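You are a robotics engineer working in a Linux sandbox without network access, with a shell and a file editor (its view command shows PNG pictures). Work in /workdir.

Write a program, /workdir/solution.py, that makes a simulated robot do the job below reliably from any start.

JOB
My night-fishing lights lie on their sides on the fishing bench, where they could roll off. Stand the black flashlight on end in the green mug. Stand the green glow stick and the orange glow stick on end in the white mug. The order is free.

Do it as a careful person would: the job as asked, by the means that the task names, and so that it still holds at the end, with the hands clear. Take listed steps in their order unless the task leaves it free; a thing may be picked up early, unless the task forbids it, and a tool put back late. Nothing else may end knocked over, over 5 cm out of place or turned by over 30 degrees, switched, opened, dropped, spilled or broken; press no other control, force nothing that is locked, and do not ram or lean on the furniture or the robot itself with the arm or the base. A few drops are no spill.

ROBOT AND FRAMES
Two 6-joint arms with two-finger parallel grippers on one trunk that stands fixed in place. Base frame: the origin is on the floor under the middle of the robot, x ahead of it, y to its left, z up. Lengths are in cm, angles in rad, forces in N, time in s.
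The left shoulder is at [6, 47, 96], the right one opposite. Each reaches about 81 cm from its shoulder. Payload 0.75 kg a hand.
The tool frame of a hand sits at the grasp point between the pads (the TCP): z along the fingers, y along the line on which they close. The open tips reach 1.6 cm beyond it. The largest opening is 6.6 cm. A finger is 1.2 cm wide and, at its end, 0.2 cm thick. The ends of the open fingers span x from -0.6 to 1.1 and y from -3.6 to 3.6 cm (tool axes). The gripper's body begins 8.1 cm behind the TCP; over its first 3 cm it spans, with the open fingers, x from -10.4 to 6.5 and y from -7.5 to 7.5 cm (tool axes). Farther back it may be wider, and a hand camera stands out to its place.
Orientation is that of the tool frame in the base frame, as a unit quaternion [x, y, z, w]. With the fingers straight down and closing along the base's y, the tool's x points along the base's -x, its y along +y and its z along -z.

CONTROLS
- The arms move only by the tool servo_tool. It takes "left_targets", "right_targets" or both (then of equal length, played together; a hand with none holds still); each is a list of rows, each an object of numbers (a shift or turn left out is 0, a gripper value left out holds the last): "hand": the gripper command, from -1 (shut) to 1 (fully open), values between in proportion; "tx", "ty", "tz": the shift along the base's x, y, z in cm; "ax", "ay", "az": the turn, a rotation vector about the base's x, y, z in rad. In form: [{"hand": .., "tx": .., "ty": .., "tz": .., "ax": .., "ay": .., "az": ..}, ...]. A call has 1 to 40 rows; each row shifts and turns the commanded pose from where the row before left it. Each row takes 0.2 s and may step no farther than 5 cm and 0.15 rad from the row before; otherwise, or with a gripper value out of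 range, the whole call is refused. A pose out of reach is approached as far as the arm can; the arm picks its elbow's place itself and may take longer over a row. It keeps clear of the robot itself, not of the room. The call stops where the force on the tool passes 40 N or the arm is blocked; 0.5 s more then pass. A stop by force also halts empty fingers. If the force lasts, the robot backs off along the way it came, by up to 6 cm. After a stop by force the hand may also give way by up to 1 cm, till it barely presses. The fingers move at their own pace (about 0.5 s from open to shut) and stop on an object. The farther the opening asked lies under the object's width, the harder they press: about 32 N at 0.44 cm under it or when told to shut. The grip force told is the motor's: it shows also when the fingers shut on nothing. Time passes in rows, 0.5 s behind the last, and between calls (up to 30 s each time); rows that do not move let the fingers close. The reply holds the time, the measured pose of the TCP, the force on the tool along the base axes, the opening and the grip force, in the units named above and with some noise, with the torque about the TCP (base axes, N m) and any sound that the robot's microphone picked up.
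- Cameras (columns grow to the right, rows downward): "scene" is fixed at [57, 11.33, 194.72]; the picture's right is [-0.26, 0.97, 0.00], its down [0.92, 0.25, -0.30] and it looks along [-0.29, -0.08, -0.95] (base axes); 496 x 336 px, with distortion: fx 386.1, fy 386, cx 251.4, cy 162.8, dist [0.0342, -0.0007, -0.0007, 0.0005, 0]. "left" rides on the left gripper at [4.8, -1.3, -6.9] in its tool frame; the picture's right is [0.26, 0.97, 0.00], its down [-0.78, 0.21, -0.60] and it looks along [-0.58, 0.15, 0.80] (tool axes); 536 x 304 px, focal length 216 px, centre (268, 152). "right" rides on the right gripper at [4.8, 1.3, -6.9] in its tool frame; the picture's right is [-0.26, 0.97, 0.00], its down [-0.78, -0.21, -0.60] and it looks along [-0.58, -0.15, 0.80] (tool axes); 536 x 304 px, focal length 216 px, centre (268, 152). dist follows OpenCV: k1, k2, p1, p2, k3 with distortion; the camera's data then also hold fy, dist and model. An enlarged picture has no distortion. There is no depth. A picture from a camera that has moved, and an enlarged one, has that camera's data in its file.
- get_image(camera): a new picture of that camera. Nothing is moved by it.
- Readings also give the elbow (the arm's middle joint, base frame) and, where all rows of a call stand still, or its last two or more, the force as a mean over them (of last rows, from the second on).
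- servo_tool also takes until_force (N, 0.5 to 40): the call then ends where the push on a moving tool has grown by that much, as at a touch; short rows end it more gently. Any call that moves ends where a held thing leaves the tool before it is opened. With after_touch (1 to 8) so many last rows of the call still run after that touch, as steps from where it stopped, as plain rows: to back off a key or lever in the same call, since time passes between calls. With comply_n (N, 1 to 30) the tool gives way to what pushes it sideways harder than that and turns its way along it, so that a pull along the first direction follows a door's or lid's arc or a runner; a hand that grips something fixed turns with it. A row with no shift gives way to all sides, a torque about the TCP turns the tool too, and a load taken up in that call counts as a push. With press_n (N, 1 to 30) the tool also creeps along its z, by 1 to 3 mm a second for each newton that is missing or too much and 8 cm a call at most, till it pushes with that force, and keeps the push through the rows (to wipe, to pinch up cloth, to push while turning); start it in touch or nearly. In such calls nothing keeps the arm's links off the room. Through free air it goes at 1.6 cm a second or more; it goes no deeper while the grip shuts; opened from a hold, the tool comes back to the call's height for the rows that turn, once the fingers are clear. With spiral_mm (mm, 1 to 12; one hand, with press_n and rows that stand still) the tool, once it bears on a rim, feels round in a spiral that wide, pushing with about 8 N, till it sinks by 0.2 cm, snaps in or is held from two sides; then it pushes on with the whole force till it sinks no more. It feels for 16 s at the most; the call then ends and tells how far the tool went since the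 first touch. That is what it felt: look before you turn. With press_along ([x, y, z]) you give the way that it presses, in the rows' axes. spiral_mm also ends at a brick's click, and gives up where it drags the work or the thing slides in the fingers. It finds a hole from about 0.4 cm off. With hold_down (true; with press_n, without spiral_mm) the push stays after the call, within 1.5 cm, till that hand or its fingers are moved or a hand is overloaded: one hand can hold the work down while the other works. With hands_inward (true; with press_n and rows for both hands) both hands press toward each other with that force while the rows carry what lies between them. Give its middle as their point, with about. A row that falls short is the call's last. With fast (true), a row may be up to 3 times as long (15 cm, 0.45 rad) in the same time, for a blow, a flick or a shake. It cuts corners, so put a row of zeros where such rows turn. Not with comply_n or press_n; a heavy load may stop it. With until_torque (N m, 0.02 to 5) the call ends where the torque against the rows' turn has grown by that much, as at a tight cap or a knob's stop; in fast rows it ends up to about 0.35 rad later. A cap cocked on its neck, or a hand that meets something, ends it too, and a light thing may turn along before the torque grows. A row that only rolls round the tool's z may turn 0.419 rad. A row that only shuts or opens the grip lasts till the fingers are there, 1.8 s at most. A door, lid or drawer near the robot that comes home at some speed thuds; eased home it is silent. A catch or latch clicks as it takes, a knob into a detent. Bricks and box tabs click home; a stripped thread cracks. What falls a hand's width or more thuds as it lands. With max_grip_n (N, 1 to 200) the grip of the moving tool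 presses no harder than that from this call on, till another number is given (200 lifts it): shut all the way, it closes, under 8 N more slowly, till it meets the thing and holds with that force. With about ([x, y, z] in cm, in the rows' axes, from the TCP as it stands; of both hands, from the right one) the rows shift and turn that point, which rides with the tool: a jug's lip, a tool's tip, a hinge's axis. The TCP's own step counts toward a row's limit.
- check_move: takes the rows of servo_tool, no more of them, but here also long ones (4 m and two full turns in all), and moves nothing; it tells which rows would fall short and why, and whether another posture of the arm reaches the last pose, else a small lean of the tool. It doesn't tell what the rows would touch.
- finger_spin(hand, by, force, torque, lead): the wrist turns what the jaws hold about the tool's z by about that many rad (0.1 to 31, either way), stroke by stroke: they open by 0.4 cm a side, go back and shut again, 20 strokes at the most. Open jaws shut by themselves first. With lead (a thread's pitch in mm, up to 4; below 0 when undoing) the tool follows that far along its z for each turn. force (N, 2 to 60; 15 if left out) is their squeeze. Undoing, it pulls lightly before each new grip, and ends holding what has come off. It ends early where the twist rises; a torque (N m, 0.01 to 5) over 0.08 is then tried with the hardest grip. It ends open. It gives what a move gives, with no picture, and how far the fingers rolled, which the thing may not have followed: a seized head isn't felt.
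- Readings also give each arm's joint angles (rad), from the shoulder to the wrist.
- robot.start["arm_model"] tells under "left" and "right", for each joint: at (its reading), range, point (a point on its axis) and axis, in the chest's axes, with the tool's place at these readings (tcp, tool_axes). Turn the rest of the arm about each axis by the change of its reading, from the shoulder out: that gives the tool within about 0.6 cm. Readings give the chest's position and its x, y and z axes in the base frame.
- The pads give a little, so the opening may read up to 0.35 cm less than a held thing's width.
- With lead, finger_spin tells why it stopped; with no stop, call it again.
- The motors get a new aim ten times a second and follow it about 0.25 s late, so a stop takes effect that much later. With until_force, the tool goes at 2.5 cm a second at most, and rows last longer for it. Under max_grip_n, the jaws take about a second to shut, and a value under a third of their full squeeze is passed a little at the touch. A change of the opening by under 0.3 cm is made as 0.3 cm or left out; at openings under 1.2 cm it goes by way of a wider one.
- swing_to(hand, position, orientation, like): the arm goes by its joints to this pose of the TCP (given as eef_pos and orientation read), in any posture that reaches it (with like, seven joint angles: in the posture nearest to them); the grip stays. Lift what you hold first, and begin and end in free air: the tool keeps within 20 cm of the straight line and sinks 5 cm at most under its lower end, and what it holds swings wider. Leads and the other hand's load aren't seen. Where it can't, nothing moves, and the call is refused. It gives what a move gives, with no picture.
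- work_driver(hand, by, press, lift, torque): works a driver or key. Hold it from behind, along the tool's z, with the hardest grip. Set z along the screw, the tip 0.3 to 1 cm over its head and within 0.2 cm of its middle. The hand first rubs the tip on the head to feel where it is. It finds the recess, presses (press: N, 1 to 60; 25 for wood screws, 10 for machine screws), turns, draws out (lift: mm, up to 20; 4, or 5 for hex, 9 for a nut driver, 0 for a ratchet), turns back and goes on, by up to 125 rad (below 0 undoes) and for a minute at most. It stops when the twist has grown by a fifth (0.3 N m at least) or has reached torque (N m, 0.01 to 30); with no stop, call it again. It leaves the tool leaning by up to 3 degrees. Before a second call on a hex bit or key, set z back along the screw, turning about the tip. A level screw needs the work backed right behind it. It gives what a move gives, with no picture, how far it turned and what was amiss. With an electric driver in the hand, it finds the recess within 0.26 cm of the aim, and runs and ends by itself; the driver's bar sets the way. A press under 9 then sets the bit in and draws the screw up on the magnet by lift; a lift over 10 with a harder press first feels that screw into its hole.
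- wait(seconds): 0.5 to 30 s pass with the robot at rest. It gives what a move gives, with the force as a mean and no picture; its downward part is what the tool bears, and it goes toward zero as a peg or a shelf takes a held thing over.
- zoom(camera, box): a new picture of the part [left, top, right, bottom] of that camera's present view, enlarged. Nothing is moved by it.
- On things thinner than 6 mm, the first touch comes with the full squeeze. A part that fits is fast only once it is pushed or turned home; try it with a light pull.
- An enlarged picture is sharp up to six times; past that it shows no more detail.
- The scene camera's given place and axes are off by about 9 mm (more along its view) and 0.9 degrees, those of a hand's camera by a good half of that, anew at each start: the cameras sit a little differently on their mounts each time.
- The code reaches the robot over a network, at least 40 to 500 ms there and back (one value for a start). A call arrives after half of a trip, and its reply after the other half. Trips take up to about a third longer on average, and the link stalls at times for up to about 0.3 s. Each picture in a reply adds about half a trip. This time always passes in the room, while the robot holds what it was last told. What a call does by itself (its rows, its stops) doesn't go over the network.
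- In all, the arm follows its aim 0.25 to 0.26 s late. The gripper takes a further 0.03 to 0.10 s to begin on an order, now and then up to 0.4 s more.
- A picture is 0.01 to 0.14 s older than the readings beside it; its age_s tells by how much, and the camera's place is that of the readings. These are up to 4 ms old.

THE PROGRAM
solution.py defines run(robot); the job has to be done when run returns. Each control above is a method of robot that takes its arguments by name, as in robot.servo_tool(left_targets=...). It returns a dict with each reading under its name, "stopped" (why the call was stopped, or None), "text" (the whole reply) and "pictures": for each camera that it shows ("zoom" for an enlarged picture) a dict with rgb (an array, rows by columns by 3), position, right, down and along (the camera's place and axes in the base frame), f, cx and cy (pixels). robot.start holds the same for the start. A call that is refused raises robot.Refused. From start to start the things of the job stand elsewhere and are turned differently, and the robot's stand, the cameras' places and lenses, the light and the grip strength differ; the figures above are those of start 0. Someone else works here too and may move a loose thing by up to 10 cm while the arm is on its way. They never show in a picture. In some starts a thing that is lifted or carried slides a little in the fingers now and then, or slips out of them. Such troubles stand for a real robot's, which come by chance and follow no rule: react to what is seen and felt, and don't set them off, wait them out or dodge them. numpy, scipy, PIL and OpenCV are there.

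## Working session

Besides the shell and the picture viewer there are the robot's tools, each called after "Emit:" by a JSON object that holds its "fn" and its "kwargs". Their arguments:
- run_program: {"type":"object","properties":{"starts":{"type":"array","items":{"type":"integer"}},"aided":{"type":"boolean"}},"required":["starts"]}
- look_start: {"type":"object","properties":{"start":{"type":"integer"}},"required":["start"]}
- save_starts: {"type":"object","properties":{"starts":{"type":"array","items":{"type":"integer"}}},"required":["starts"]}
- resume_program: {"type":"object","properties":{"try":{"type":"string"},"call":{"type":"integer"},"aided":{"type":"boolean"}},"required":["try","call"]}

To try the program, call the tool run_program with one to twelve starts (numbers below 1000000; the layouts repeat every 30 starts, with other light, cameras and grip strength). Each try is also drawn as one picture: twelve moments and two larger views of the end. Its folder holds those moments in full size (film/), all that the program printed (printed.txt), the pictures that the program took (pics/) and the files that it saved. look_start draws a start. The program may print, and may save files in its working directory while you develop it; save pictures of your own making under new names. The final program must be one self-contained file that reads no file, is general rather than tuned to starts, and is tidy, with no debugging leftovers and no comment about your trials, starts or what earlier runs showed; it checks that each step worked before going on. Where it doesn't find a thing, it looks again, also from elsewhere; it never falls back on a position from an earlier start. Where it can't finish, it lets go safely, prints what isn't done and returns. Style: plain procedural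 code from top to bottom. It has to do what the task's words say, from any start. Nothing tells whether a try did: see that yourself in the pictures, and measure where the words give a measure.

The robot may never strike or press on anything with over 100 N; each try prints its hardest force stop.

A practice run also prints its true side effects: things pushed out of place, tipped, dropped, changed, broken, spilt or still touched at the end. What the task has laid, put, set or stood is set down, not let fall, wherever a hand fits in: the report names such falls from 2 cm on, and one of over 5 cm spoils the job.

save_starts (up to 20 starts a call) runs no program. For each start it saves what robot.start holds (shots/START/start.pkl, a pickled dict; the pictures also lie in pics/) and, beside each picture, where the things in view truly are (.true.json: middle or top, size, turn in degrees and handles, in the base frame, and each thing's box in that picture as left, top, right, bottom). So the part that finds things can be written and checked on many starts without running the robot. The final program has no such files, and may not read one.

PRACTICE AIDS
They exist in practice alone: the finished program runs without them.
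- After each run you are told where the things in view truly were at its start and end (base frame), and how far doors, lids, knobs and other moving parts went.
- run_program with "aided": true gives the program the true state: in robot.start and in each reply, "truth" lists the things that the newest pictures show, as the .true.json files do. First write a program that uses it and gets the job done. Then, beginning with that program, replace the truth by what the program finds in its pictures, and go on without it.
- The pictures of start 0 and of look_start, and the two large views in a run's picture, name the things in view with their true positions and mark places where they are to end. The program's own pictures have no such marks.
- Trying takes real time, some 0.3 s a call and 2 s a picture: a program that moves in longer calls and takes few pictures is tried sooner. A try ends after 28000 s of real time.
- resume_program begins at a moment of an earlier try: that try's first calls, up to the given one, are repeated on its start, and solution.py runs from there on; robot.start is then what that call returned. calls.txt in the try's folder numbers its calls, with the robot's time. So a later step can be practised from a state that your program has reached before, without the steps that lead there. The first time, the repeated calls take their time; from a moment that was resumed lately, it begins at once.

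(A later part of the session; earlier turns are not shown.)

```bash
cd /workdir && cat src/f_job.py; cat dev/wrap.py; cat dev/ed.py
```

```text
# ---------------------------------------------------------------- the job

def is_holding(arm):
    """Tell from the fingers' width whether the light is still between them."""
    if arm["held"] and abs(arm["width"] - (1.85 * LIGHTS[arm["held"][0]]["radius"] - 0.1)) > 0.55:
        print(f"The {arm['held'][0]} is not in the fingers.")
        arm["held"] = None
    return arm["held"] is not None


def see_lying(robot, arm, plan, light, reach):
    """Find the light ahead of the fingers, within reach of where it was; gives its pose or None."""
    name, view = plan["name"], hand_view(robot, arm)
    pose, share, quality = fit_light(view, name, name, nearby(light, reach, 0.1), [1, 1, 0.2 + 0.2 * reach], [0.1, 0.04], 14)
    pose = laid_level(pose, plan["inset"] - LIGHTS[name]["length"] / 2)
    moved = np.linalg.norm(chain(pose, plan["grip"])[0] - chain(light, plan["grip"])[0])
    return pose if share > 0.3 and quality > 0.45 and moved < reach + 0.8 else None


def see_held(robot, arm, over_mug=False):
    """Find how the light sits in the fingers now; gives the view, with the light masked.

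    The flashlight's foot can't be told from the dark inside of a mug, so there only its top is checked,
    and None is given if that has moved.
    """
    (name, before), view = arm["held"], hand_view(robot, arm)
    from_tool, pivot = dict(view, pose=arm["mount"]), place(inverse(before), TIP) * UP
    if over_mug and name == "flashlight":
        points, outward, cue = silhouette(from_tool, before, light_corners(name), name)
        top = points[:, 2] < 0.1 - LIGHTS[name]["length"] / 2
        offset, strength, visible = find_edges(from_tool, before, (points[top], outward[top], cue), 6)
        if np.sum((strength > 0.3) & (abs(offset) < 3)) < 0.4 * visible.sum():
            return None
    else:
        slides = [chain(before, chain((pivot, turn(angle * before[1][1])), (along * UP - pivot, np.eye(3))))
                  for angle in np.linspace(-0.6, 0.6, 13) for along in (-1, 0, 1, 2)]
        slides = [(position + depth * np.cross([0, 1, 0], rotation[:, 2]), rotation)
                  for position, rotation in slides for depth in (-0.5, 0, 0.5)]
        still, slid = (fit_light(from_tool, name, name, guesses, [0.3, 0.12, 0.3], [0.025, 0.04], 14)
                       for guesses in ([before], slides))
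        pose, _, quality = slid if slid[1] > still[1] + 0.1 and slid[2] > still[2] + 0.1 else still
        if quality > 0.45:
            arm["held"] = name, pose
    hide(view, place(chain(tool_pose(arm), arm["held"][1]), light_corners(name, 0.1)))
    arm["view"] = view
    return view


def take(robot, world, arm, plan):
    """Grip a lying light and lift it; tells whether it is in the hand."""
    name, light = plan["name"], plan["light"]
    world["tried"].append((name, arm["hand"], plan["slant"]))
    set_fingers(robot, arm, LIGHTS[name]["opening"])
    if not swing(robot, world, arm, plan["start"]):
        return False
    for back, reach in zip(STATIONS[1:] + (0.9,), (2.5, 1.5, 1.0)):
        light = see_lying(robot, arm, plan, light, reach)
        if light is None:
            print(f"The {name} is not where it was.")
            return False
        tool = chain(light, plan["grip"])
        if not go_to(robot, arm, backed(tool, back), 0.15 + 0.06 * back):
            print(f"The hand was held up on its way to the {name}.")
            return False
    follow(robot, arm, [raised(tool, -LIGHTS[name]["sink"])], 0.5)
    set_fingers(robot, arm, 0)
    arm["held"] = name, inverse(plan["grip"])
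    if is_holding(arm):
        del world["things"][name]
        see_held(robot, arm)
        arm["taken"] = tool, (tool[0] + plan["lift"], tool[1])
        follow(robot, arm, [raised(tool, 1.5), arm["taken"][1]], 1.5)
    return is_holding(arm)


def foot_of(tool, held):
    return place(chain(tool, held[1]), UP * LIGHTS[held[0]]["length"] / 2)


def release_pose(world, arm):
    """The tool pose, nearest to its present heading, that stands the held light in its mug.

    It is raised as far as is needed for the opening fingers to stay off the rim.
    """
    name, in_hand = arm["held"]
    offset, down = stand_spot(world, name)
    centre = world["things"][LIGHTS[name]["mug"]][0]
    facing = chain(tool_pose(arm), in_hand)[1][:, 0]
    light = upright(centre + offset - UP * (MUG_RIM - MUG_FLOOR), down, name, np.arctan2(facing[1], facing[0]))
    tool = chain(light, inverse(in_hand))
    fingers = np.vstack([finger_corners(side, arm["width"] + RELEASE, back)
                         for side in (-1, 1) for back in np.arange(-4, 1.6, 0.2)])
    fingers = place(tool, fingers) - centre
    over_rim = fingers[np.hypot(fingers[:, 0], fingers[:, 1]) > MUG_BORE - 0.3]
    return raised(tool, max(0.0, 0.1 - over_rim[:, 2].min()))


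def plan_looks(world, arm, hover):
    """Postures near the one over the mug that show the mug past the fingers and the held light against wood."""
    hand, name, looks = arm["hand"], arm["held"][0], []
    position, rotation, _ = arm_pose(hand, hover)
    ahead = unit(rotation[:, 2] * [1, 1, 0])
    aside, rim = np.cross(UP, ahead), world["things"][LIGHTS[name]["mug"]][0] + ring(MUG_RADIUS + 1.0)
    for back, side, rise, bow in itertools.product((0, 4, 8, 12), range(-12, 13, 4), (1, 5), (0, 0.25, 0.5)):
        tool = position - back * ahead + side * aside + rise * UP, turn(bow * aside) @ rotation
        camera, foot, joints = chain(tool, arm["mount"]), foot_of(tool, arm["held"]), joints_for(hand, [tool])
        seen = np.mean(sample(arm["view"]["hidden"], project(dict(arm["view"], pose=camera), rim), 1.0) == 0)
        backdrop = camera[0] + (foot - camera[0]) * (BENCH + 1 - camera[0][2]) / (foot[2] - camera[0][2])
        plain = min(gap_to_things(world, backdrop[None])[0], min(backdrop[0], foot[0]) - world["clutter"]["edge"] - 2)
        if headroom(joints) > 0.08 and clearance(world, hand, joints, arm["width"], arm["held"])[0] > 2:
            score = min(seen, 0.9) + 0.08 * min(plain, 2) - 0.01 * (np.hypot(back, side) + rise) - 0.1 * bow
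            looks.append((score, joints[0]))
    return [joints for _, joints in sorted(looks, key=lambda look: -look[0])]


def swing_to_first(robot, world, arm, goals):
    """Carry the held light to the first of some postures that it can get to."""
    return any(is_holding(arm) and swing(robot, world, arm, goal) for goal in goals[:4]) and is_holding(arm)


def find_mug_from_aside(robot, world, arm):
    """Carry the held light to where the hand sees its mug, from more sides if need be; gives its place or None."""
    hovers, eyes = plan_stands(world, arm["hand"], arm["held"], posture(arm)), []
    while hovers and len(eyes) < 3:
        looks = [joints for joints in plan_looks(world, arm, hovers[0])
                 if all(np.linalg.norm(arm_pose(arm["hand"], joints)[0] - eye) > 9 for eye in eyes)]
        if not swing_to_first(robot, world, arm, looks):
            break
        eyes.append(tool_pose(arm)[0])
        centre = locate_mug(arm, see_held(robot, arm), world, LIGHTS[arm["held"][0]]["mug"], 14)
        if centre is not None:
            return centre
    return None


def lower_into_mug(robot, world, arm, confirmed):
    """Lower the held light into the mug below it, looking at both on the way; tells whether it got down.

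    The fingers hide most of the mug, so a mug whose place was confirmed from aside need not be seen.
    """
    name = arm["held"][0]
    mug, heights = LIGHTS[name]["mug"], list(HEIGHTS)
    for _ in range(len(HEIGHTS) + 3):
        view = see_held(robot, arm, over_mug=True)
        if view is None:
            print(f"The {name} has slid in the fingers.")
            return False
        pose, share, quality = fit_mug(view, (world["things"][mug][0], np.eye(3)), [0.8, 0.8, 0.3], 0.01, 14)
        if share > 0.12 and quality > 0.55:
            carry_along(world, mug, pose[0])
        elif not confirmed and foot_of(tool_pose(arm), arm["held"])[2] > MUG_RIM - 1:
            print(f"The {mug} doesn't show below the {name}.")
            return False
        tool = release_pose(world, arm)
        off = foot_of(tool_pose(arm), arm["held"]) - foot_of(tool, arm["held"])
        astray = np.linalg.norm(off[:2])
        if astray > 3.5 or np.linalg.norm(turn_vector(tool[1] @ tool_pose(arm)[1].T)) > 0.3:
            return False
        height = off[2] if astray > 0.9 and heights[0] < HEIGHTS[0] else heights.pop(0)
        if not (go_to(robot, arm, raised(tool, height)) and is_holding(arm)):
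            print(f"The {name} did not get into the {mug}.")
            return False
        if not heights:
            follow(robot, arm, [raised(tool, -0.1)], 0.4)
            return True
    return False


def stand(robot, world, arm):
    """Carry the held light to its mug and stand it in there; tells whether it was seen standing."""
    name = arm["held"][0]
    mug = LIGHTS[name]["mug"]
    for attempt in range(4):
        centre = find_mug_from_aside(robot, world, arm)
        if centre is None:
            return False
        confirmed = attempt > 0 and np.linalg.norm(centre - world["things"][mug][0]) < 2
        carry_along(world, mug, centre)
        if not swing_to_first(robot, world, arm, plan_stands(world, arm["hand"], arm["held"], posture(arm))):
            return False
        if lower_into_mug(robot, world, arm, confirmed):
            let_go(robot, arm)
            return note_if_standing(arm, hand_view(robot, arm), world, name)
        if is_holding(arm):
            follow(robot, arm, [raised(tool_pose(arm), max(0.5, MUG_RIM + 3 - foot_of(tool_pose(arm), arm["held"])[2]))], 1.0)
        if not is_holding(arm):
            return False
    return False


def let_go(robot, arm):
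    """Open the fingers a little and draw them back from what they held."""
    set_fingers(robot, arm, arm["width"] + RELEASE)
    arm["held"] = None
    follow(robot, arm, [backed(tool_pose(arm), 5)], 0.8)
    set_fingers(robot, arm, FULL_OPENING)


def lay_down(robot, world, arm):
    """Lay the held light where it is easy to take up again, or else back where it was taken."""
    lays = itertools.islice(plan_lays(world, arm["hand"], arm["held"], arm["taken"][0][0]), 6)
    for tool, above in [(tool, raised(tool, LIFT)) for tool in lays] + [arm["taken"]]:
        if is_holding(arm) and swing(robot, world, arm, joints_for(arm["hand"], [above])[0]):
            break
    else:
        tool = tool_pose(arm)
    if is_holding(arm):
        lowest = place(chain(tool, arm["held"][1]), light_corners(arm["held"][0]))[:, 2].min()
        tool = raised(tool, max(0.0, BENCH - lowest - 0.3))
        go_to(robot, arm, raised(tool, 1.2))
        follow(robot, arm, [raised(tool, -0.1)], 0.4)
        let_go(robot, arm)


def withdraw(robot, world, arm):
    """Bring an empty hand back from wherever it stopped."""
    position, rotation = tool_pose(arm)
    if position[2] < MUG_RIM:
        set_fingers(robot, arm, max(arm["width"], STICK["opening"]))
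        follow(robot, arm, [backed((position, rotation), min(12, (position[2] - MUG_RIM - 2) / rotation[2, 2]))], 1.5)
    park(robot, world, arm)


def run(robot):
    arms = {hand: make_arm(robot, hand) for hand in SIDE}
    world = dict(things={}, standing=[], tried=[], scene_shift=np.zeros(3))
    for hand, arm in arms.items():
        calibrate_mount(make_view(robot.start["pictures"][hand]), arm)
        follow(robot, arm, [park_pose(hand)], 4)
    calibrated, searched = False, []
    for _ in range(ROUNDS):
        if not survey(robot, world):
            continue
        calibrated = calibrated or calibrate_scene(robot, world, arms)
        for name in LIGHTS:
            if name not in world["things"] and searched.count(name) < 3:
                searched.append(name)
                search_by_hand(robot, world, arms, name)
        plan = plan_next(world)
        if plan is None:
            break
        arm = arms[plan["hand"]]
        if take(robot, world, arm, plan) and plan["direct"]:
            stand(robot, world, arm)
        if is_holding(arm):
            lay_down(robot, world, arm)
        withdraw(robot, world, arm)
    for name, light in LIGHTS.items():
        if name in world["standing"]:
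            print(f"The {name} stands in the {light['mug']}.")
        else:
            print(f"Not done: the {name} does not stand in the {light['mug']}.")

# ======== dev logger
import pickle, time as _time, sys as _sys
np.set_printoptions(precision=2, suppress=True, linewidth=200)
_run, _LOG, _FITS, _OUT = run, [], [], open("dev.txt", "w")
def _p(*a): print(*a, file=_OUT, flush=True)
def print(*a, **k):
    import builtins
    builtins.print(*a, **k)
    if "file" not in k: builtins.print("!!", *a, file=_OUT, flush=True)
class _R:
    def __init__(s, robot): s.r, s.start, s.Refused = robot, robot.start, robot.Refused
    def __getattr__(s, name):
        def call(**k):
            out = getattr(s.r, name)(**k); _LOG.append((name, k, out))
            if out.get("stopped"): print("   STOPPED", len(_LOG) - 1, out["stopped"])
            return out
        return call
def _watch(name, show):
    f = globals()[name]
    def g(*a, **k):
        r = f(*a, **k); s = show(r, *a, **k)
        if s: _p(f"[{len(_LOG)-1}] {name}:", s)
        return r
    globals()[name] = g
def _idx(view):
    return [i for i, l in enumerate(_LOG) if any(p["rgb"] is view["rgb"] for p in l[2].get("pictures", {}).values())][-1]
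def _fit(r, view, corners, tag):
    _FITS.append((_idx(view), tag, project(view, place(r[0], corners)), r[1:], np.packbits(view["hidden"])))
    return None if view["f"] > 300 else f"{tag} {r[0][0]} z{r[0][1][:,2]} q {r[1]:.2f} {r[2]:.2f}"
_watch("fit_light", lambda r, view, name, *a, **k: _fit(r, view, light_corners(name), name))
_watch("fit_mug", lambda r, view, *a, **k: _fit(r, view, np.vstack([ring(MUG_RADIUS), ring(MUG_RADIUS) - 9.5 * UP]), "mug"))
_watch("survey", lambda r, robot, w: str({n: p[0] for n, p in w["things"].items()}).replace("array", "") + str(w["standing"]))
_watch("calibrate_scene", lambda r, robot, w, arms: f"{r} {w['scene_shift']} {[round(a['mount_fit'],2) for a in arms.values()]}")
_watch("locate_mug", lambda r, arm, *a: f"{r} twist {np.degrees(turn_vector(arm['twist']))}")
_watch("plan_next", lambda p, w: p and f"{p['name']} {p['hand']} direct {p['direct']} slant {np.degrees(p['slant']):.0f} inset {p['inset']} y {p['grip'][1][:,1]} score {p['score']:.1f}")
_watch("go_to", lambda r, robot, arm, pose, *a, **k: f"{r} {pose[0]} err {arm['read'][0]-pose[0]} {np.degrees(np.linalg.norm(turn_vector(tool_pose(arm)[1]@pose[1].T))):.1f}")
_watch("swing", lambda r, robot, w, arm, *a: f"{r} {arm['read'][0]} q {posture(arm)}")
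_watch("set_fingers", lambda r, robot, arm, o: f"{o:.1f} -> {arm['width']} at {arm['read'][0]} F {_LOG[-2][2].get(arm['hand']+'_contact_force')} play {1000*arm['play']}")
_watch("see_held", lambda r, robot, arm, **k: f"{r is not None} tip in light {place(inverse(arm['held'][1]), TIP)} slant {np.degrees(np.arccos(arm['held'][1][1][2,2])):.0f}")
_watch("light_colour", lambda r, v, n, c, p, g: g == -0.4 and f"{r:.2f}")
_watch("note_if_standing", lambda r, *a: str(r))
def run(robot):
    _LOG.append(("start", {}, robot.start)); t = _time.time()
    try: _run(_R(robot))
    finally:
        pickle.dump(_LOG, open("log.pkl", "wb")); pickle.dump(_FITS, open("fits.pkl", "wb")); _p("real time", round(_time.time() - t), "cpu", round(_time.process_time()))
def sub(path,*pairs):
    s=open(path).read()
    for a,b in pairs:
        assert a in s,(path,a)
        s=s.replace(a,b)
    open(path,'w').write(s)
def between(path,a,b,new):
    s=open(path).read(); i=s.index(a); j=s.index(b,i) if b else len(s)
    open(path,'w').write(s[:i]+new+s[j:])
A,B,C,D,E,F=['/workdir/src/'+n+'.py' for n in ('a_head','b_vision','c_plan','d_motion','e_survey','f_job')]
```

```bash
cd /workdir && cat dev/load.py dev/t_mugs.py dev/t_plan.py dev/show.py dev/pick.py; ls runs | tail -30; nproc
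```

```text
import glob, pickle, json, time
exec(''.join(open(f).read() for f in sorted(glob.glob('/workdir/src/*.py'))))
np.set_printoptions(precision=2,suppress=True,linewidth=200)
def shot(s): return pickle.load(open(f'/workdir/shots/{s}/start.pkl','rb'))
def named(T):
    o={}
    st=sorted([t for t in T if t['name']=='glow stick'],key=lambda t:t['centre'][1]); mg=sorted([t for t in T if t['name']=='mug'],key=lambda t:t['centre'][1])
    for t in T:
        if t['name']=='flashlight': o['flashlight']=lying(t['centre'],np.radians(t['yaw']))
    if len(st)==2:
        for n,t in zip(('green stick','orange stick'),st): o[n]=lying(t['centre'],np.radians(t['yaw']))
    if len(mg)==2:
        for n,t in zip(MUGS,mg):
            a=np.radians(t['yaw']); c=np.array(t['centre'])-1.87*level(a); c[2]=MUG_RIM; o[n]=(c,turn(a*UP))
    return o
def truth(s): return named(json.load(open(f'/workdir/shots/{s}/pics/000_scene.true.json'))['things'])
def drawhull(im,view,pose,corners,col=(255,0,255),K=1):
    px=(project(view,place(pose,corners))+.5)*K-.5
    cv2.polylines(im,[cv2.convexHull((np.clip(px,-1e4,1e4)*8).astype(np.int32))],True,col,1,cv2.LINE_AA,3)
def tile(ims,n,path='/workdir/dev/v.png'):
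    H=max(i.shape[0] for i in ims); W=max(i.shape[1] for i in ims); o=np.zeros((H*((len(ims)+n-1)//n),W*n,3),np.uint8)
    for k,i in enumerate(ims):
        if i.ndim==2: i=np.dstack([np.clip(i*255,0,255).astype(np.uint8)]*3)
        o[k//n*H:k//n*H+i.shape[0],k%n*W:k%n*W+i.shape[1]]=i
    cv2.imwrite(path,o[:,:,::-1])
def log(r): return pickle.load(open(glob.glob(f'/workdir/runs/{r}*/log.pkl')[0],'rb'))
class Replay:
    """serves logged pictures in order"""
    def __init__(s,L,i=1): s.L,s.i,s.start=L,i,L[0][2]
    def nxt(s,name):
        while s.L[s.i][0]!=name: s.i+=1
        s.i+=1; return s.L[s.i-1][2]
    def get_image(s,**k): return s.nxt('get_image')
    def zoom(s,**k): return s.nxt('zoom')
    def servo_tool(s,**k): return s.nxt('servo_tool')
exec(open('/workdir/dev/load.py').read())
items=[]
for s in range(40):
    T=truth(s)
    if all(n in T for n in MUGS): items.append((s,shot(s)['pictures']['scene'],[T[n][0] for n in MUGS]))
for d in sorted(glob.glob('/workdir/runs/00[789]*')+glob.glob('/workdir/runs/01*')):
    L=pickle.load(open(d+'/log.pkl','rb'))
    for i,l in enumerate(L):
        if l[0]=='get_image' and l[1]['camera']=='scene' and 'truth' in l[2] and i>40 and i%2:
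            T=l[2]['truth']; T=T['things'] if isinstance(T,dict) else T; T=named(T)
            if all(n in T for n in MUGS): items.append((d[-10:]+f':{i}',l[2]['pictures']['scene'],[T[n][0] for n in MUGS]))
ts=[];fs=[]
for s,p,M in items:
    v=make_view(p); n=0
    for g,sc in spot_mugs(v,(bench_edge(v),*BENCH_AREA[1:]),5):
        f=fit_mug(v,g,[1,1,.03],.01,3); t=min(np.linalg.norm(f[0][0]-m) for m in M)<5; n+=t
        (ts if t else fs).append((round(float(sc+f[1]),2),round(float(sc),2),round(float(f[1]),2),s))
    if n!=2: print('n',n,s)
print(len(ts),sorted(ts,key=lambda x:x[0])[:10]); print(sorted(fs,key=lambda x:x[0])[-8:])
import sys; exec(open('/workdir/dev/load.py').read())
def true_world(s):
    v=make_view(shot(s)['pictures']['scene']); T=truth(s); d=shot(s)
    E=[]
    for p in spot_mugs(v,BENCH_AREA,4):
        f=fit_mug(v,p,[1,1,.03],.01,3); E.append((f[2],min([T[n][0]-f[0][0] for n in MUGS],key=np.linalg.norm)))
    E.sort(key=lambda e:-e[0]); v['pose']=(v['pose'][0]+(E[0][1]+E[1][1])/2*[1,1,0],v['pose'][1])
    edge=bench_edge(v)
    for h in SIDE:
        q=np.delete(d[h+'_joint angles'],2); p,R,fa=arm_pose(h,q)
        for b in np.vstack([hand_balls(h,6.6)]): hide(v,place((p,R),b[:3])+ring(b[3]+3.5,10))
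    P=overhead(v,'wood',89,BENCH_AREA,.1)[2]; px=project(v,P[P[...,0]>edge]).round().astype(int); M=np.zeros(v['hidden'].shape,bool); px=px[(px>=0).all(1)&(px[:,0]<M.shape[1])&(px[:,1]<M.shape[0])]; M[px[:,1],px[:,0]]=1
    v['cues']['wood'][(v['hidden']>0)&M]=1; v['cues']['rough'][(v['hidden']>0)]=0; v['hidden'][:]=0
    return dict(things=T,clutter=map_clutter(v,T),standing=[]),v
"""show.py RUN first last [cols]: pictures of a run with the fits drawn"""
import sys; exec(open('/workdir/dev/load.py').read())
d=glob.glob(f'/workdir/runs/{sys.argv[1]}')[0]; L=pickle.load(open(d+'/log.pkl','rb')); F=pickle.load(open(d+'/fits.pkl','rb'))
a,b=int(sys.argv[2]),int(sys.argv[3]); kinds=sys.argv[4] if len(sys.argv)>4 else 'lr'; ims=[]
for i,l in enumerate(L):
    for k,p in l[2].get('pictures',{}).items():
        if a<=i<=b and k[0] in kinds and i>0:
            im=p['rgb'].copy(); t=''
            for j,tag,px,q,h in F:
                if j==i:
                    H=np.unpackbits(h)[:im.shape[0]*im.shape[1]].reshape(im.shape[:2]); cv2.drawContours(im,cv2.findContours(H,cv2.RETR_LIST,cv2.CHAIN_APPROX_NONE)[0],-1,(0,120,255),1)
                    cv2.polylines(im,[cv2.convexHull((np.clip(px,-1e4,1e4)*8).astype(np.int32))],True,(255,0,255) if q[1]>.45 else (255,0,0),1,cv2.LINE_AA,3); t+=f' {tag[:3]} {q[0]:.2f}/{q[1]:.2f}'
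            cv2.putText(im,f'{i}{t}',(3,14),0,.45,(255,255,255),3); cv2.putText(im,f'{i}{t}',(3,14),0,.45,(0,0,0),1); ims.append(im)
tile(ims,3)
"""pick.py RUN:i,j,k RUN:... [cols]: chosen pictures with fits"""
import sys; exec(open('/workdir/dev/load.py').read())
ims=[]; cols=3
for a in sys.argv[1:]:
    if ':' not in a: cols=int(a); continue
    r,ix=a.split(':'); d=glob.glob(f'/workdir/runs/{r}')[0]; L=pickle.load(open(d+'/log.pkl','rb')); F=pickle.load(open(d+'/fits.pkl','rb'))
    for i in map(int,ix.split(',')):
        for k,p in L[i][2].get('pictures',{}).items():
            im=p['rgb'].copy(); t=''
            for j,tag,px,q,h in F:
                if j==i:
                    cv2.polylines(im,[cv2.convexHull((np.clip(px,-1e4,1e4)*8).astype(np.int32))],True,(255,0,255) if q[1]>.45 else (255,0,0),1,cv2.LINE_AA,3); t+=f' {tag[:2]} {q[0]:.2f}/{q[1]:.2f}'.replace('0.','.')
            cv2.putText(im,f'{i}{t}',(3,14),0,.42,(255,255,255),3); cv2.putText(im,f'{i}{t}',(3,14),0,.42,(0,0,0),1); ims.append(im)
tile(ims,cols)
003_start0
004_start23
005_start0
006_start0
006_start1
006_start10
006_start12
006_start19
006_start3
007_start2
008_start12
008_start2
008_start8
009_start12
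009_start27
009_start5
009_start8
2
```

```bash
cd /workdir && d=$(ls -d runs/009*12* | head -1); echo $d; cat $d/dev.txt | cut -c1-220
```

```text
runs/009_start12
[8] survey: {'green mug': ([ 48.01, -23.12,  97.5 ]), 'white mug': ([44.12,  5.84, 97.5 ]), 'flashlight': ([ 38.01, -30.99,  89.9 ]), 'orange stick': ([39.86, 19.51, 88.7 ]), 'green stick': ([ 40.46, -11.75,  88.7 ])}[]
[9] swing: True [ 43.05 -23.17 109.07] q [ 0.57  0.31  1.05 -0.01  1.79  0.58]
[10] fit_mug: mug [ 48.1  -23.5   97.74] z[-0.01  0.02  1.  ] q 0.53 0.53
[10] fit_mug: mug [ 48.11 -23.5   97.73] z[-0.01  0.02  1.  ] q 0.54 0.54
[10] fit_mug: mug [ 36.37 -31.19  97.58] z[0. 0. 1.] q 0.11 0.27
[10] fit_mug: mug [ 57.59 -15.78  97.5 ] z[ 0. -0.  1.] q 0.01 0.02
[10] locate_mug: [ 48.05 -23.24  97.7 ] twist [-1.32  0.35  0.  ]
[11] swing: True [ 29.64 -46.99 116.16] q [-0.01 -0.35  1.59  0.01  1.91 -0.  ]
[11] calibrate_scene: True [ 0.04 -0.12  0.  ] [np.float64(0.97), np.float64(0.96)]
[11] plan_next: flashlight right direct True slant 52 inset 1.8 y [0. 1. 0.] score 5.0
[12] set_fingers: 6.6 -> 6.61 at [ 29.56 -47.04 116.16] F [10.0, 0.4, 8.6] play [ 4. 16. 10.  4.  4.  4.]
[13] swing: True [ 39.69 -43.67 101.03] q [-0.25  0.08  1.8   0.62  1.59 -2.04]
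[14] fit_light: flashlight [ 37.44 -31.19  88.75] z[-0.2   0.98 -0.04] q 0.90 0.90
[15] go_to: True [ 39.08 -39.29  95.23] err [-0.11 -0.04  0.15] 0.5
[16] fit_light: flashlight [ 37.4  -31.12  89.12] z[-0.21  0.98 -0.02] q 0.94 0.94
[17] go_to: True [ 38.59 -36.79  92.4 ] err [-0.04 -0.2  -0.01] 0.3
[18] fit_light: flashlight [ 37.4  -31.11  89.35] z[-0.21  0.98 -0.02] q 0.91 0.91
[20] go_to: True [ 38.36 -35.51  90.98] err [-0.01  0.    0.09] 0.7
[22] set_fingers: 0.0 -> 3.88 at [ 38.16 -35.    89.96] F [1.6, -1.7, 5.8] play [ 4.   16.    9.11  4.    3.5   4.  ]
[23] fit_light: flashlight [-2.74 -0.02  2.83] z[-0.77  0.01  0.64] q 0.54 0.76
[23] fit_light: flashlight [-0.72 -0.04  4.29] z[-0.3   0.    0.95] q 0.53 0.83
[23] see_held: True tip in light [ 0.96 -0.25 -3.12] slant 50
[25] swing: True [ 40.45 -10.07 109.06] q [ 1.09  0.23  1.4  -0.82  1.22 -1.86]
[26] fit_light: flashlight [-2.71 -0.05  2.83] z[-0.76  0.    0.65] q 0.65 0.89
[26] fit_light: flashlight [-2.25  0.01  3.37] z[-0.64 -0.    0.77] q 0.45 0.64
[26] see_held: True tip in light [ 0.98 -0.28 -3.09] slant 49
[26] fit_mug: mug [ 48.3  -23.03  97.36] z[0.01 0.   1.  ] q 0.10 0.14
[26] fit_mug: mug [ 49.7  -24.34  97.74] z[-0.02 -0.01  1.  ] q 0.39 0.49
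[26] fit_mug: mug [ 59.63 -12.85  97.5 ] z[0. 0. 1.] q 0.02 0.04
[26] fit_mug: mug [ 34.4  -13.92  97.48] z[-0.01  0.    1.  ] q 0.05 0.10
[26] locate_mug: [ 49.5  -24.41  97.67] twist [-0.22 -1.02 -0.3 ]
[27] swing: True [ 48.98 -24.77 110.31] q [ 0.79  0.24  1.34 -0.87  1.41 -1.68]
[28] see_held: True tip in light [ 0.98 -0.28 -3.09] slant 49
[28] fit_mug: mug [ 49.16 -24.27  97.67] z[ 0. -0.  1.] q 0.13 0.29
!! The green mug doesn't show below the flashlight.
[30] swing: True [ 43.51 -10.59 110.76] q [ 1.07  0.6   0.76 -0.89  1.76 -1.68]
[31] fit_light: flashlight [-2.69 -0.05  2.79] z[-0.76 -0.01  0.65] q 0.67 0.92
[31] fit_light: flashlight [-2.54 -0.11  2.83] z[-0.69  0.01  0.72] q 0.72 0.77
[31] see_held: True tip in light [ 0.99 -0.32 -3.05] slant 49
[31] fit_mug: mug [ 48.71 -24.24  97.84] z[-0.01 -0.01  1.  ] q 0.39 0.52
[31] fit_mug: mug [ 48.7  -24.28  97.78] z[-0.02 -0.01  1.  ] q 0.39 0.52
[31] fit_mug: mug [ 59.92 -20.86  97.52] z[0. 0. 1.] q 0.03 0.06
[31] fit_mug: mug [ 35.4  -29.67  97.45] z[ 0. -0.  1.] q 0.01 0.03
[31] locate_mug: [ 48.57 -24.36  97.92] twist [-0.73 -1.23 -0.93]
[32] swing: True [ 48.1  -24.3  109.29] q [ 0.81  0.47  1.02 -0.86  1.79 -1.51]
[33] see_held: True tip in light [ 0.99 -0.32 -3.05] slant 49
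[33] fit_mug: mug [ 48.6  -24.33  97.92] z[ 0. -0.  1.] q 0.10 0.25
[36] go_to: True [ 48.34 -24.07 108.77] err [-0.04 -0.09  0.18] 0.5
[37] see_held: True tip in light [ 0.99 -0.32 -3.05] slant 49
[37] fit_mug: mug [ 48.67 -24.31  97.92] z[0. 0. 1.] q 0.12 0.31
[40] go_to: True [ 48.34 -24.07 104.77] err [-0.03  0.01  0.03] 0.3
[41] see_held: True tip in light [ 0.99 -0.32 -3.05] slant 49
[41] fit_mug: mug [ 48.82 -24.23  97.91] z[-0. -0.  1.] q 0.10 0.27
[43] go_to: True [ 48.35 -24.06  99.47] err [-0.02 -0.04 -0.16] 0.1
[45] set_fingers: 5.0 -> 4.94 at [ 48.5  -24.12  98.77] F [1.5, 2.8, 4.7] play [ 2.66 16.   11.7   3.07  4.97  3.52]
[47] set_fingers: 6.6 -> 6.57 at [ 46.36 -20.8  102.18] F [-12.4, -16.5, -4.1] play [ 2.82 16.    8.29  3.07  3.61  2.07]
[48] fit_mug: mug [ 48.02 -23.07  98.1 ] z[0.   0.05 1.  ] q 0.60 0.64
[48] fit_mug: mug [ 48.01 -23.06  98.05] z[-0.01  0.07  1.  ] q 0.62 0.66
[48] locate_mug: [ 47.96 -22.76  97.88] twist [ 0.29 -4.93  0.32]
[48] fit_light: flashlight [ 47.41 -21.57  94.03] z[ 0.16  0.07 -0.98] q 0.75 0.75
[48] light_colour: 0.92
[48] note_if_standing: True
[49] swing: True [ 29.67 -46.85 116.39] q [ 0.02 -0.35  1.57 -0.02  1.92  0.03]
[54] survey: {'green mug': ([ 48.05, -23.26,  97.5 ]), 'white mug': ([44.16,  5.73, 97.5 ]), 'flashlight': ([ 47.49, -22.07,  93.65]), 'orange stick': ([39.91, 19.4 , 88.7 ]), 'green stick': ([ 40.5 , -11.87,  88.7 ])}['
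[54] plan_next: orange stick left direct True slant 74 inset 3.0 y [0. 1. 0.] score 4.4
[55] set_fingers: 4.0 -> 3.99 at [ 29.9   47.07 116.06] F None play [ 4. 16. 10.  4.  4.  4.]
[56] swing: True [ 41.94  27.02 102.23] q [ 0.37  0.18  1.49  0.28  1.49 -1.51]
[57] fit_light: orange stick [39.61 17.39 89.11] z[-0.32 -0.95  0.03] q 1.00 1.00
[58] go_to: True [41.54 23.16 96.8 ] err [-0.14 -0.25  0.  ] 0.0
[59] fit_light: orange stick [39.86 17.99 89.21] z[-0.31 -0.95  0.01] q 0.98 0.98
[60] go_to: True [41.38 22.73 93.11] err [-0.07 -0.07  0.04] 0.4
[61] fit_light: orange stick [39.11 18.93 89.17] z[-0.31 -0.95  0.  ] q 0.00 0.00
!! The orange stick is not where it was.
[62] set_fingers: 4.0 -> 3.99 at [41.26 22.69 93.07] F None play [ 4.   16.   10.    4.    4.    2.81]
[64] swing: True [ 30.16  46.91 116.56] q [ 0.04 -0.3   1.53 -0.05  1.97  0.01]
[69] survey: {'green mug': ([ 48.05, -23.26,  97.5 ]), 'white mug': ([44.16,  5.73, 97.5 ]), 'flashlight': ([ 47.49, -22.07,  93.65]), 'orange stick': ([46.32, 19.53, 88.7 ]), 'green stick': ([ 40.49, -11.86,  88.7 ])}['
[69] plan_next: green stick right direct True slant 60 inset 3.0 y [-0.18  0.98  0.  ] score 4.3
[70] set_fingers: 4.0 -> 3.95 at [ 29.34 -46.91 116.4 ] F None play [ 2.82 16.    8.29  3.07  3.61  2.07]
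[71] swing: True [ 29.9   -5.7  100.72] q [ 1.27  0.46  1.19 -0.56  1.61  2.07]
[72] fit_light: green stick [ 41.35 -12.17  89.01] z[ 0.77 -0.64  0.01] q 0.97 0.97
[73] go_to: True [34.29 -8.08 96.2 ] err [-0.02 -0.07 -0.48] 0.4
[74] fit_light: green stick [ 41.03 -12.13  88.97] z[ 0.77 -0.64  0.02] q 0.90 0.90
[76] go_to: True [35.91 -8.84 92.71] err [ 0.12  0.03 -0.03] 0.4
[77] fit_light: green stick [ 40.64 -11.88  89.34] z[ 0.77 -0.64  0.  ] q 0.83 0.83
[78] go_to: True [36.53 -9.02 91.35] err [ 0.01 -0.01 -0.05] 0.2
[80] set_fingers: 0.0 -> 1.41 at [37.01 -9.32 90.18] F [-4.6, -1.5, 7.9] play [ 2.82 21.64  6.3   3.07  1.6   2.61]
[81] fit_light: green stick [-3.51  0.03  3.47] z[-0.88  0.01  0.48] q 0.46 0.82
[81] fit_light: green stick [-3.51  0.03  3.47] z[-0.88  0.01  0.48] q 0.46 0.82
[81] see_held: True tip in light [ 0.2   0.06 -4.24] slant 61
[83] swing: True [ 52.69  -9.   112.71] q [0.51 0.61 0.62 0.57 1.4  2.44]
[84] fit_light: green stick [-3.54  0.03  3.57] z[-0.88  0.02  0.48] q 0.47 0.84
[84] fit_light: green stick [-3.23 -0.04  4.12] z[-0.83  0.01  0.56] q 0.41 0.72
[84] see_held: True tip in light [ 0.11  0.07 -4.31] slant 61
[84] fit_mug: mug [44.99  4.   96.9 ] z[-0.01  0.02  1.  ] q 0.27 0.70
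[84] fit_mug: mug [45.31  3.59 97.39] z[-0.    0.01  1.  ] q 0.24 0.64
[84] fit_mug: mug [41.97 14.43 97.46] z[-0. -0.  1.] q 0.08 0.09
[84] locate_mug: None twist [0. 0. 0.]
[85] swing: True [ 40.03  -6.94 114.18] q [0.69 0.17 1.29 0.56 1.09 2.39]
[86] fit_light: green stick [-3.64 -0.02  3.58] z[-0.89  0.01  0.47] q 0.45 0.78
[86] fit_light: green stick [-3.61 -0.07  3.73] z[-0.88  0.01  0.48] q 0.50 0.88
[86] see_held: True tip in light [ 0.06  0.08 -4.41] slant 62
[86] fit_mug: mug [44.77  4.78 97.36] z[-0.02  0.04  1.  ] q 0.55 0.88
[86] locate_mug: [44.44  5.41 97.71] twist [1.17 1.85 1.09]
[87] swing: True [ 46.35   3.76 111.29] q [0.74 0.51 1.   0.76 0.82 2.32]
[88] fit_light: green stick [-3.62  0.01  3.67] z[-0.88  0.02  0.47] q 0.49 0.88
[88] fit_light: green stick [-3.27 -0.04  4.29] z[-0.83  0.01  0.56] q 0.42 0.74
[88] see_held: True tip in light [ 0.    0.07 -4.43] slant 62
[88] fit_mug: mug [44.84  5.06 97.7 ] z[-0.  0.  1.] q 0.28 0.61
[91] go_to: True [ 46.74   3.56 110.82] err [-0.05 -0.04  0.03] 0.1
[92] fit_light: green stick [-3.61  0.01  3.69] z[-0.88  0.02  0.47] q 0.49 0.88
[92] fit_light: green stick [-3.61  0.01  3.69] z[-0.88  0.02  0.47] q 0.49 0.88
[92] see_held: True tip in light [-0.    0.06 -4.43] slant 62
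[92] fit_mug: mug [44.89  5.05 97.72] z[-0.  0.  1.] q 0.21 0.50
!! The white mug doesn't show below the green stick.
[94] swing: True [ 44.91  -4.08 114.24] q [0.73 0.63 0.45 0.32 1.59 2.69]
[95] fit_light: green stick [-3.62  0.    3.7 ] z[-0.88  0.02  0.47] q 0.49 0.88
[95] fit_light: green stick [-3.4   0.03  3.87] z[-0.85  0.01  0.53] q 0.37 0.69
[95] see_held: True tip in light [-0.02  0.07 -4.45] slant 62
[95] fit_mug: mug [44.57  5.4  97.78] z[ 0.   -0.02  1.  ] q 0.46 0.88
[95] locate_mug: [44.59  5.12 97.63] twist [0.88 0.96 0.95]
[96] swing: True [ 46.71   3.18 112.28] q [0.7  0.57 0.88 0.83 0.98 2.25]
[97] fit_light: green stick [-3.6   0.    3.71] z[-0.88  0.02  0.48] q 0.49 0.88
[97] fit_light: green stick [-3.6   0.    3.71] z[-0.88  0.02  0.48] q 0.49 0.88
[97] see_held: True tip in light [-0.01  0.06 -4.43] slant 62
[97] fit_mug: mug [44.88  4.94 97.61] z[-0.  0.  1.] q 0.24 0.56
[100] go_to: True [ 46.93   3.4  110.73] err [-0.13 -0.01 -0.28] 0.4
[101] fit_light: green stick [-3.6 -0.   3.7] z[-0.88  0.01  0.48] q 0.49 0.88
[101] fit_light: green stick [-3.6 -0.   3.7] z[-0.88  0.01  0.48] q 0.49 0.88
[101] see_held: True tip in light [-0.01  0.06 -4.43] slant 62
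[101] fit_mug: mug [44.9   4.84 97.63] z[-0.  0.  1.] q 0.15 0.40
[104] go_to: True [ 46.92   3.41 106.72] err [ 0.1  -0.04  0.01] 0.3
[105] fit_light: green stick [-3.6  -0.01  3.73] z[-0.88  0.01  0.48] q 0.48 0.86
[105] fit_light: green stick [-3.6  -0.01  3.73] z[-0.88  0.01  0.48] q 0.48 0.86
[105] see_held: True tip in light [-0.03  0.06 -4.45] slant 62
[105] fit_mug: mug [45.    5.01 97.59] z[-0. -0.  1.] q 0.13 0.48
[108] go_to: True [ 46.92   3.39 101.44] err [-0.06  0.07 -0.08] 0.4
[110] set_fingers: 2.5 -> 2.51 at [ 46.87   3.33 100.54] F [2.0, 2.0, 5.7] play [ 1.98 17.58  7.67  3.32  2.05  3.36]
[112] set_fingers: 6.6 -> 6.57 at [ 46.52  -1.04 102.9 ] F [16.0, 14.2, -0.6] play [ 1.98 19.    7.67  3.32  2.7   3.36]
[113] fit_mug: mug [43.99  4.87 97.01] z[-0.01 -0.03  1.  ] q 0.54 0.59
[113] fit_mug: mug [43.98  4.86 97.01] z[-0.01 -0.03  1.  ] q 0.55 0.60
[113] locate_mug: [43.9   4.69 96.89] twist [ 1.05 -0.79  1.45]
[113] fit_light: green stick [46.17  6.55 94.75] z[-0.14  0.23 -0.96] q 0.78 0.78
[113] light_colour: 0.89
[113] note_if_standing: True
[114] swing: True [ 30.67 -47.55 118.12] q [-0.03 -0.26  1.44  0.01  2.02 -0.05]
[118] survey: {'green mug': ([ 48.05, -23.26,  97.5 ]), 'white mug': ([44.27,  5.73, 97.5 ]), 'flashlight': ([ 47.49, -22.07,  93.65]), 'green stick': ([46.55,  7.59, 95.36]), 'orange stick': ([46.32, 19.53, 88.7 ])}['fl
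[118] plan_next: orange stick left direct True slant 80 inset 3.0 y [-0.18  0.98  0.  ] score 4.0
[119] set_fingers: 4.0 -> 3.99 at [ 29.94  46.99 117.06] F None play [ 4.   16.   10.    4.    4.    2.81]
[120] swing: True [ 45.46  26.02 102.39] q [ 0.41  0.18  1.48  0.17  1.31 -1.48]
[121] fit_light: orange stick [45.87 17.78 89.04] z[-0.29 -0.96  0.01] q 1.00 1.00
[122] go_to: True [45.94 23.2  96.95] err [-0.14  0.07 -0.09] 0.4
[123] fit_light: orange stick [46.1  18.26 89.03] z[-0.28 -0.96  0.  ] q 0.97 0.97
[124] go_to: True [46.57 22.81 93.09] err [ 0.04 -0.25  0.16] 0.4
[125] fit_light: orange stick [46.23 18.48 89.06] z[-0.28 -0.96  0.01] q 0.97 0.97
[128] go_to: True [46.95 22.58 91.07] err [-0.05 -0.04 -0.08] 0.5
[130] set_fingers: 0.0 -> 1.29 at [47.   22.48 90.06] F [5.9, -1.9, 15.8] play [ 1.72 20.41  6.08  2.45  1.6   2.06]
[131] fit_light: orange stick [-3.82  0.08  1.95] z[-0.99  0.    0.17] q 0.42 0.95
[131] fit_light: orange stick [-3.78  0.02  1.05] z[-1.    0.    0.08] q 0.40 0.87
[131] see_held: True tip in light [ 0.31 -0.18 -4.12] slant 80
[134] swing: True [ 39.52  17.44 113.33] q [ 0.44 -0.05  1.61  0.75  1.15  2.01]
[135] fit_light: orange stick [-3.79  0.14  1.84] z[-0.99  0.02  0.17] q 0.39 0.87
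[135] fit_light: orange stick [-3.73  0.09  1.51] z[-0.99  0.02  0.16] q 0.38 0.83
[135] see_held: True tip in light [ 0.21 -0.4  -4.07] slant 80
[135] fit_mug: mug [44.68  3.81 98.3 ] z[0.02 0.03 1.  ] q 0.40 0.43
[135] fit_mug: mug [44.81  3.3  97.81] z[0.03 0.   1.  ] q 0.37 0.39
[135] fit_mug: mug [32.46 -4.48 97.52] z[ 0.01 -0.    1.  ] q 0.06 0.08
[135] fit_mug: mug [40.41  9.87 97.51] z[-0.  0.  1.] q 0.00 0.00
[135] locate_mug: None twist [0. 0. 0.]
[136] swing: True [ 42.13   5.72 115.58] q [0.62 0.1  1.66 1.47 0.68 1.48]
[137] fit_light: orange stick [-3.82  0.13  1.95] z[-0.99  0.02  0.17] q 0.36 0.80
[137] fit_light: orange stick [-3.99  0.11  1.47] z[-0.99  0.02  0.17] q 0.31 0.69
[137] see_held: True tip in light [-0.03 -0.34 -4.12] slant 80
[137] fit_mug: mug [44.27  5.73 97.5 ] z[0. 0. 1.] q 0.00 0.00
[137] fit_mug: mug [34.33  5.05 97.51] z[ 0. -0.  1.] q 0.01 0.03
[137] locate_mug: None twist [0. 0. 0.]
[138] swing: True [ 50.75  20.41 117.12] q [0.27 0.25 1.12 0.78 1.32 2.  ]
[139] fit_light: orange stick [-3.81  0.16  1.91] z[-0.99  0.02  0.16] q 0.40 0.89
[139] fit_light: orange stick [-3.75  0.1   1.59] z[-0.99  0.02  0.16] q 0.39 0.85
[139] see_held: True tip in light [-0.24 -0.3  -4.1 ] slant 81
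[139] fit_mug: mug [44.16  4.13 98.  ] z[0.   0.02 1.  ] q 0.26 0.60
[139] fit_mug: mug [43.96  3.67 97.57] z[0. 0. 1.] q 0.28 0.65
[139] fit_mug: mug [36.63 -4.68 97.41] z[-0.01 -0.    1.  ] q 0.03 0.03
[139] locate_mug: None twist [0. 0. 0.]
[140] swing: True [ 44.58  23.89 103.21] q [ 0.51  0.26  1.32  0.06  1.49 -0.33]
[141] go_to: True [45.09 23.85 91.16] err [-0.17  0.01 -0.17] 0.7
[143] set_fingers: 2.4 -> 2.39 at [45.15 23.89 89.99] F [1.9, -2.8, 10.5] play [ 1.6  20.41  6.08  1.6   1.6   2.06]
[145] set_fingers: 6.6 -> 6.61 at [44.69 24.55 95.29] F [-1.3, 0.4, -9.2] play [ 1.6  19.62  5.41  2.99  1.6   2.06]
[146] set_fingers: 6.6 -> 6.61 at [44.7  24.55 95.32] F [5.1, -2.2, -3.7] play [ 1.6  19.62  5.41  2.99  1.6   2.06]
[148] swing: True [ 30.56  47.01 116.77] q [ 0.01 -0.32  1.54 -0.01  1.92 -0.  ]
[153] survey: {'green mug': ([ 48.04, -23.26,  97.5 ]), 'white mug': ([44.27,  5.72, 97.5 ]), 'flashlight': ([ 47.49, -22.07,  93.65]), 'green stick': ([46.54,  7.58, 95.36]), 'orange stick': ([48.25, 22.22, 88.7 ])}['fl
[153] plan_next: orange stick left direct True slant 60 inset 3.0 y [0. 1. 0.] score 4.9
[154] set_fingers: 4.0 -> 3.99 at [ 30.46  47.14 117.04] F None play [ 1.6  19.62  5.41  2.99  1.6   2.06]
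[155] swing: True [ 39.75  30.39 101.26] q [ 0.34 -0.21  2.04  0.3   0.87 -0.59]
[156] fit_light: orange stick [48.47 20.44 88.55] z[ 0.69 -0.72  0.01] q 0.82 0.92
[157] go_to: True [42.9  26.23 95.66] err [-0.02 -0.15 -0.23] 0.4
[158] fit_light: orange stick [48.47 21.19 88.66] z[ 0.7  -0.71  0.01] q 0.90 0.90
[159] go_to: True [44.25 25.5  92.32] err [-0.14 -0.02 -0.01] 0.5
[160] fit_light: orange stick [48.47 21.45 88.72] z[ 0.71 -0.71 -0.01] q 0.84 0.84
[161] go_to: True [44.94 24.97 90.64] err [-0.08  0.13  0.02] 0.2
[163] set_fingers: 0.0 -> 1.48 at [45.2  24.07 90.03] F [-18.3, 12.0, 15.2] play [ 1.6  19.62  5.41  2.99  1.6   1.6 ]
[164] fit_light: orange stick [-3.29  0.02  3.19] z[-0.87  0.    0.49] q 0.45 1.00
[164] fit_light: orange stick [-3.54  0.01  3.25] z[-0.9  -0.01  0.44] q 0.42 0.93
[164] see_held: True tip in light [ 0.36  0.   -3.91] slant 61
[166] swing: True [ 37.26  -4.24 111.89] q [ 1.31  0.73  0.58 -1.    1.5  -2.01]
[167] fit_light: orange stick [-3.31  0.02  3.24] z[-0.87 -0.    0.49] q 0.45 1.00
[167] fit_light: orange stick [-4.15 -0.01  3.82] z[-0.87 -0.    0.49] q 0.22 0.58
[167] see_held: True tip in light [ 0.34 -0.01 -3.96] slant 61
[167] fit_mug: mug [43.94  5.37 97.45] z[ 0.01 -0.    1.  ] q 0.33 0.88
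[167] fit_mug: mug [43.86  5.31 97.55] z[ 0. -0.  1.] q 0.32 0.86
[167] fit_mug: mug [57.14 -3.67 97.6 ] z[-0.  0.  1.] q 0.13 0.23
[167] fit_mug: mug [29.9  -5.64 97.52] z[-0.  0.  1.] q 0.07 0.23
[167] locate_mug: [44.04  5.35 97.48] twist [-0.    0.39 -0.07]
[168] swing: True [ 41.05   3.7  112.23] q [ 1.22  0.64  0.77 -1.12  1.62 -1.73]
[169] fit_light: orange stick [-3.32  0.03  3.28] z[-0.87 -0.    0.49] q 0.44 1.00
[169] fit_light: orange stick [-4.11  0.02  3.74] z[-0.87 -0.    0.49] q 0.21 0.55
[169] see_held: True tip in light [ 0.29 -0.01 -3.98] slant 61
[169] fit_mug: mug [43.54  5.69 97.45] z[ 0. -0.  1.] q 0.12 0.79
[171] go_to: True [ 40.45   4.21 110.06] err [ 0.03  0.09 -0.09] 0.4
[172] fit_light: orange stick [-3.32  0.03  3.3 ] z[-0.87 -0.    0.49] q 0.44 1.00
[172] fit_light: orange stick [-4.13  0.02  3.77] z[-0.87 -0.    0.49] q 0.22 0.58
[172] see_held: True tip in light [ 0.28 -0.02 -3.99] slant 61
[172] fit_mug: mug [43.5   5.82 97.45] z[0. 0. 1.] q 0.14 0.57
[173] go_to: True [ 40.39   4.35 106.06] err [0.07 0.07 0.12] 0.3
[174] fit_light: orange stick [-3.33  0.02  3.34] z[-0.87 -0.    0.49] q 0.45 1.00
[174] fit_light: orange stick [-4.12  0.02  3.79] z[-0.87 -0.    0.49] q 0.22 0.58
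[174] see_held: True tip in light [ 0.25 -0.02 -4.02] slant 61
[174] fit_mug: mug [43.32  5.97 97.44] z[0. 0. 1.] q 0.04 0.26
[176] go_to: True [ 40.36   4.34 100.79] err [ 0.03 -0.04 -0.12] 0.4
[178] set_fingers: 2.5 -> 2.55 at [ 40.44   4.36 100.15] F [2.7, -6.1, 4.3] play [ 2.03 20.51  6.36  2.93  2.34  1.6 ]
[180] set_fingers: 6.6 -> 6.57 at [ 36.13   2.61 102.55] F [-0.1, 1.5, -9.1] play [ 1.83 22.17  4.22  1.6   1.85  1.8 ]
[181] fit_mug: mug [43.79  5.86 96.72] z[-0.01 -0.04  1.  ] q 0.61 0.68
[181] fit_mug: mug [43.75  5.85 96.74] z[-0.01 -0.04  1.  ] q 0.59 0.66
[181] locate_mug: [43.73  5.63 96.53] twist [-0.82 -0.87 -1.75]
[181] fit_light: orange stick [43.51  4.99 94.77] z[-0.25  0.07 -0.97] q 0.60 0.60
[181] light_colour: 0.56
[181] note_if_standing: True
[182] swing: True [ 30.11  47.17 117.98] q [ 0.02 -0.3   1.47 -0.04  1.99  0.04]
[188] survey: {'green mug': ([ 48.05, -23.26,  97.5 ]), 'white mug': ([ 65.86, -20.03,  97.5 ]), 'flashlight': ([ 47.49, -22.07,  93.65]), 'green stick': ([ 68.14, -18.17,  95.36]), 'orange stick': ([ 65.64, -20.67,  95.
!! The flashlight stands in the green mug.
!! The green stick stands in the white mug.
!! The orange stick stands in the white mug.
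real time 713 cpu 25
```

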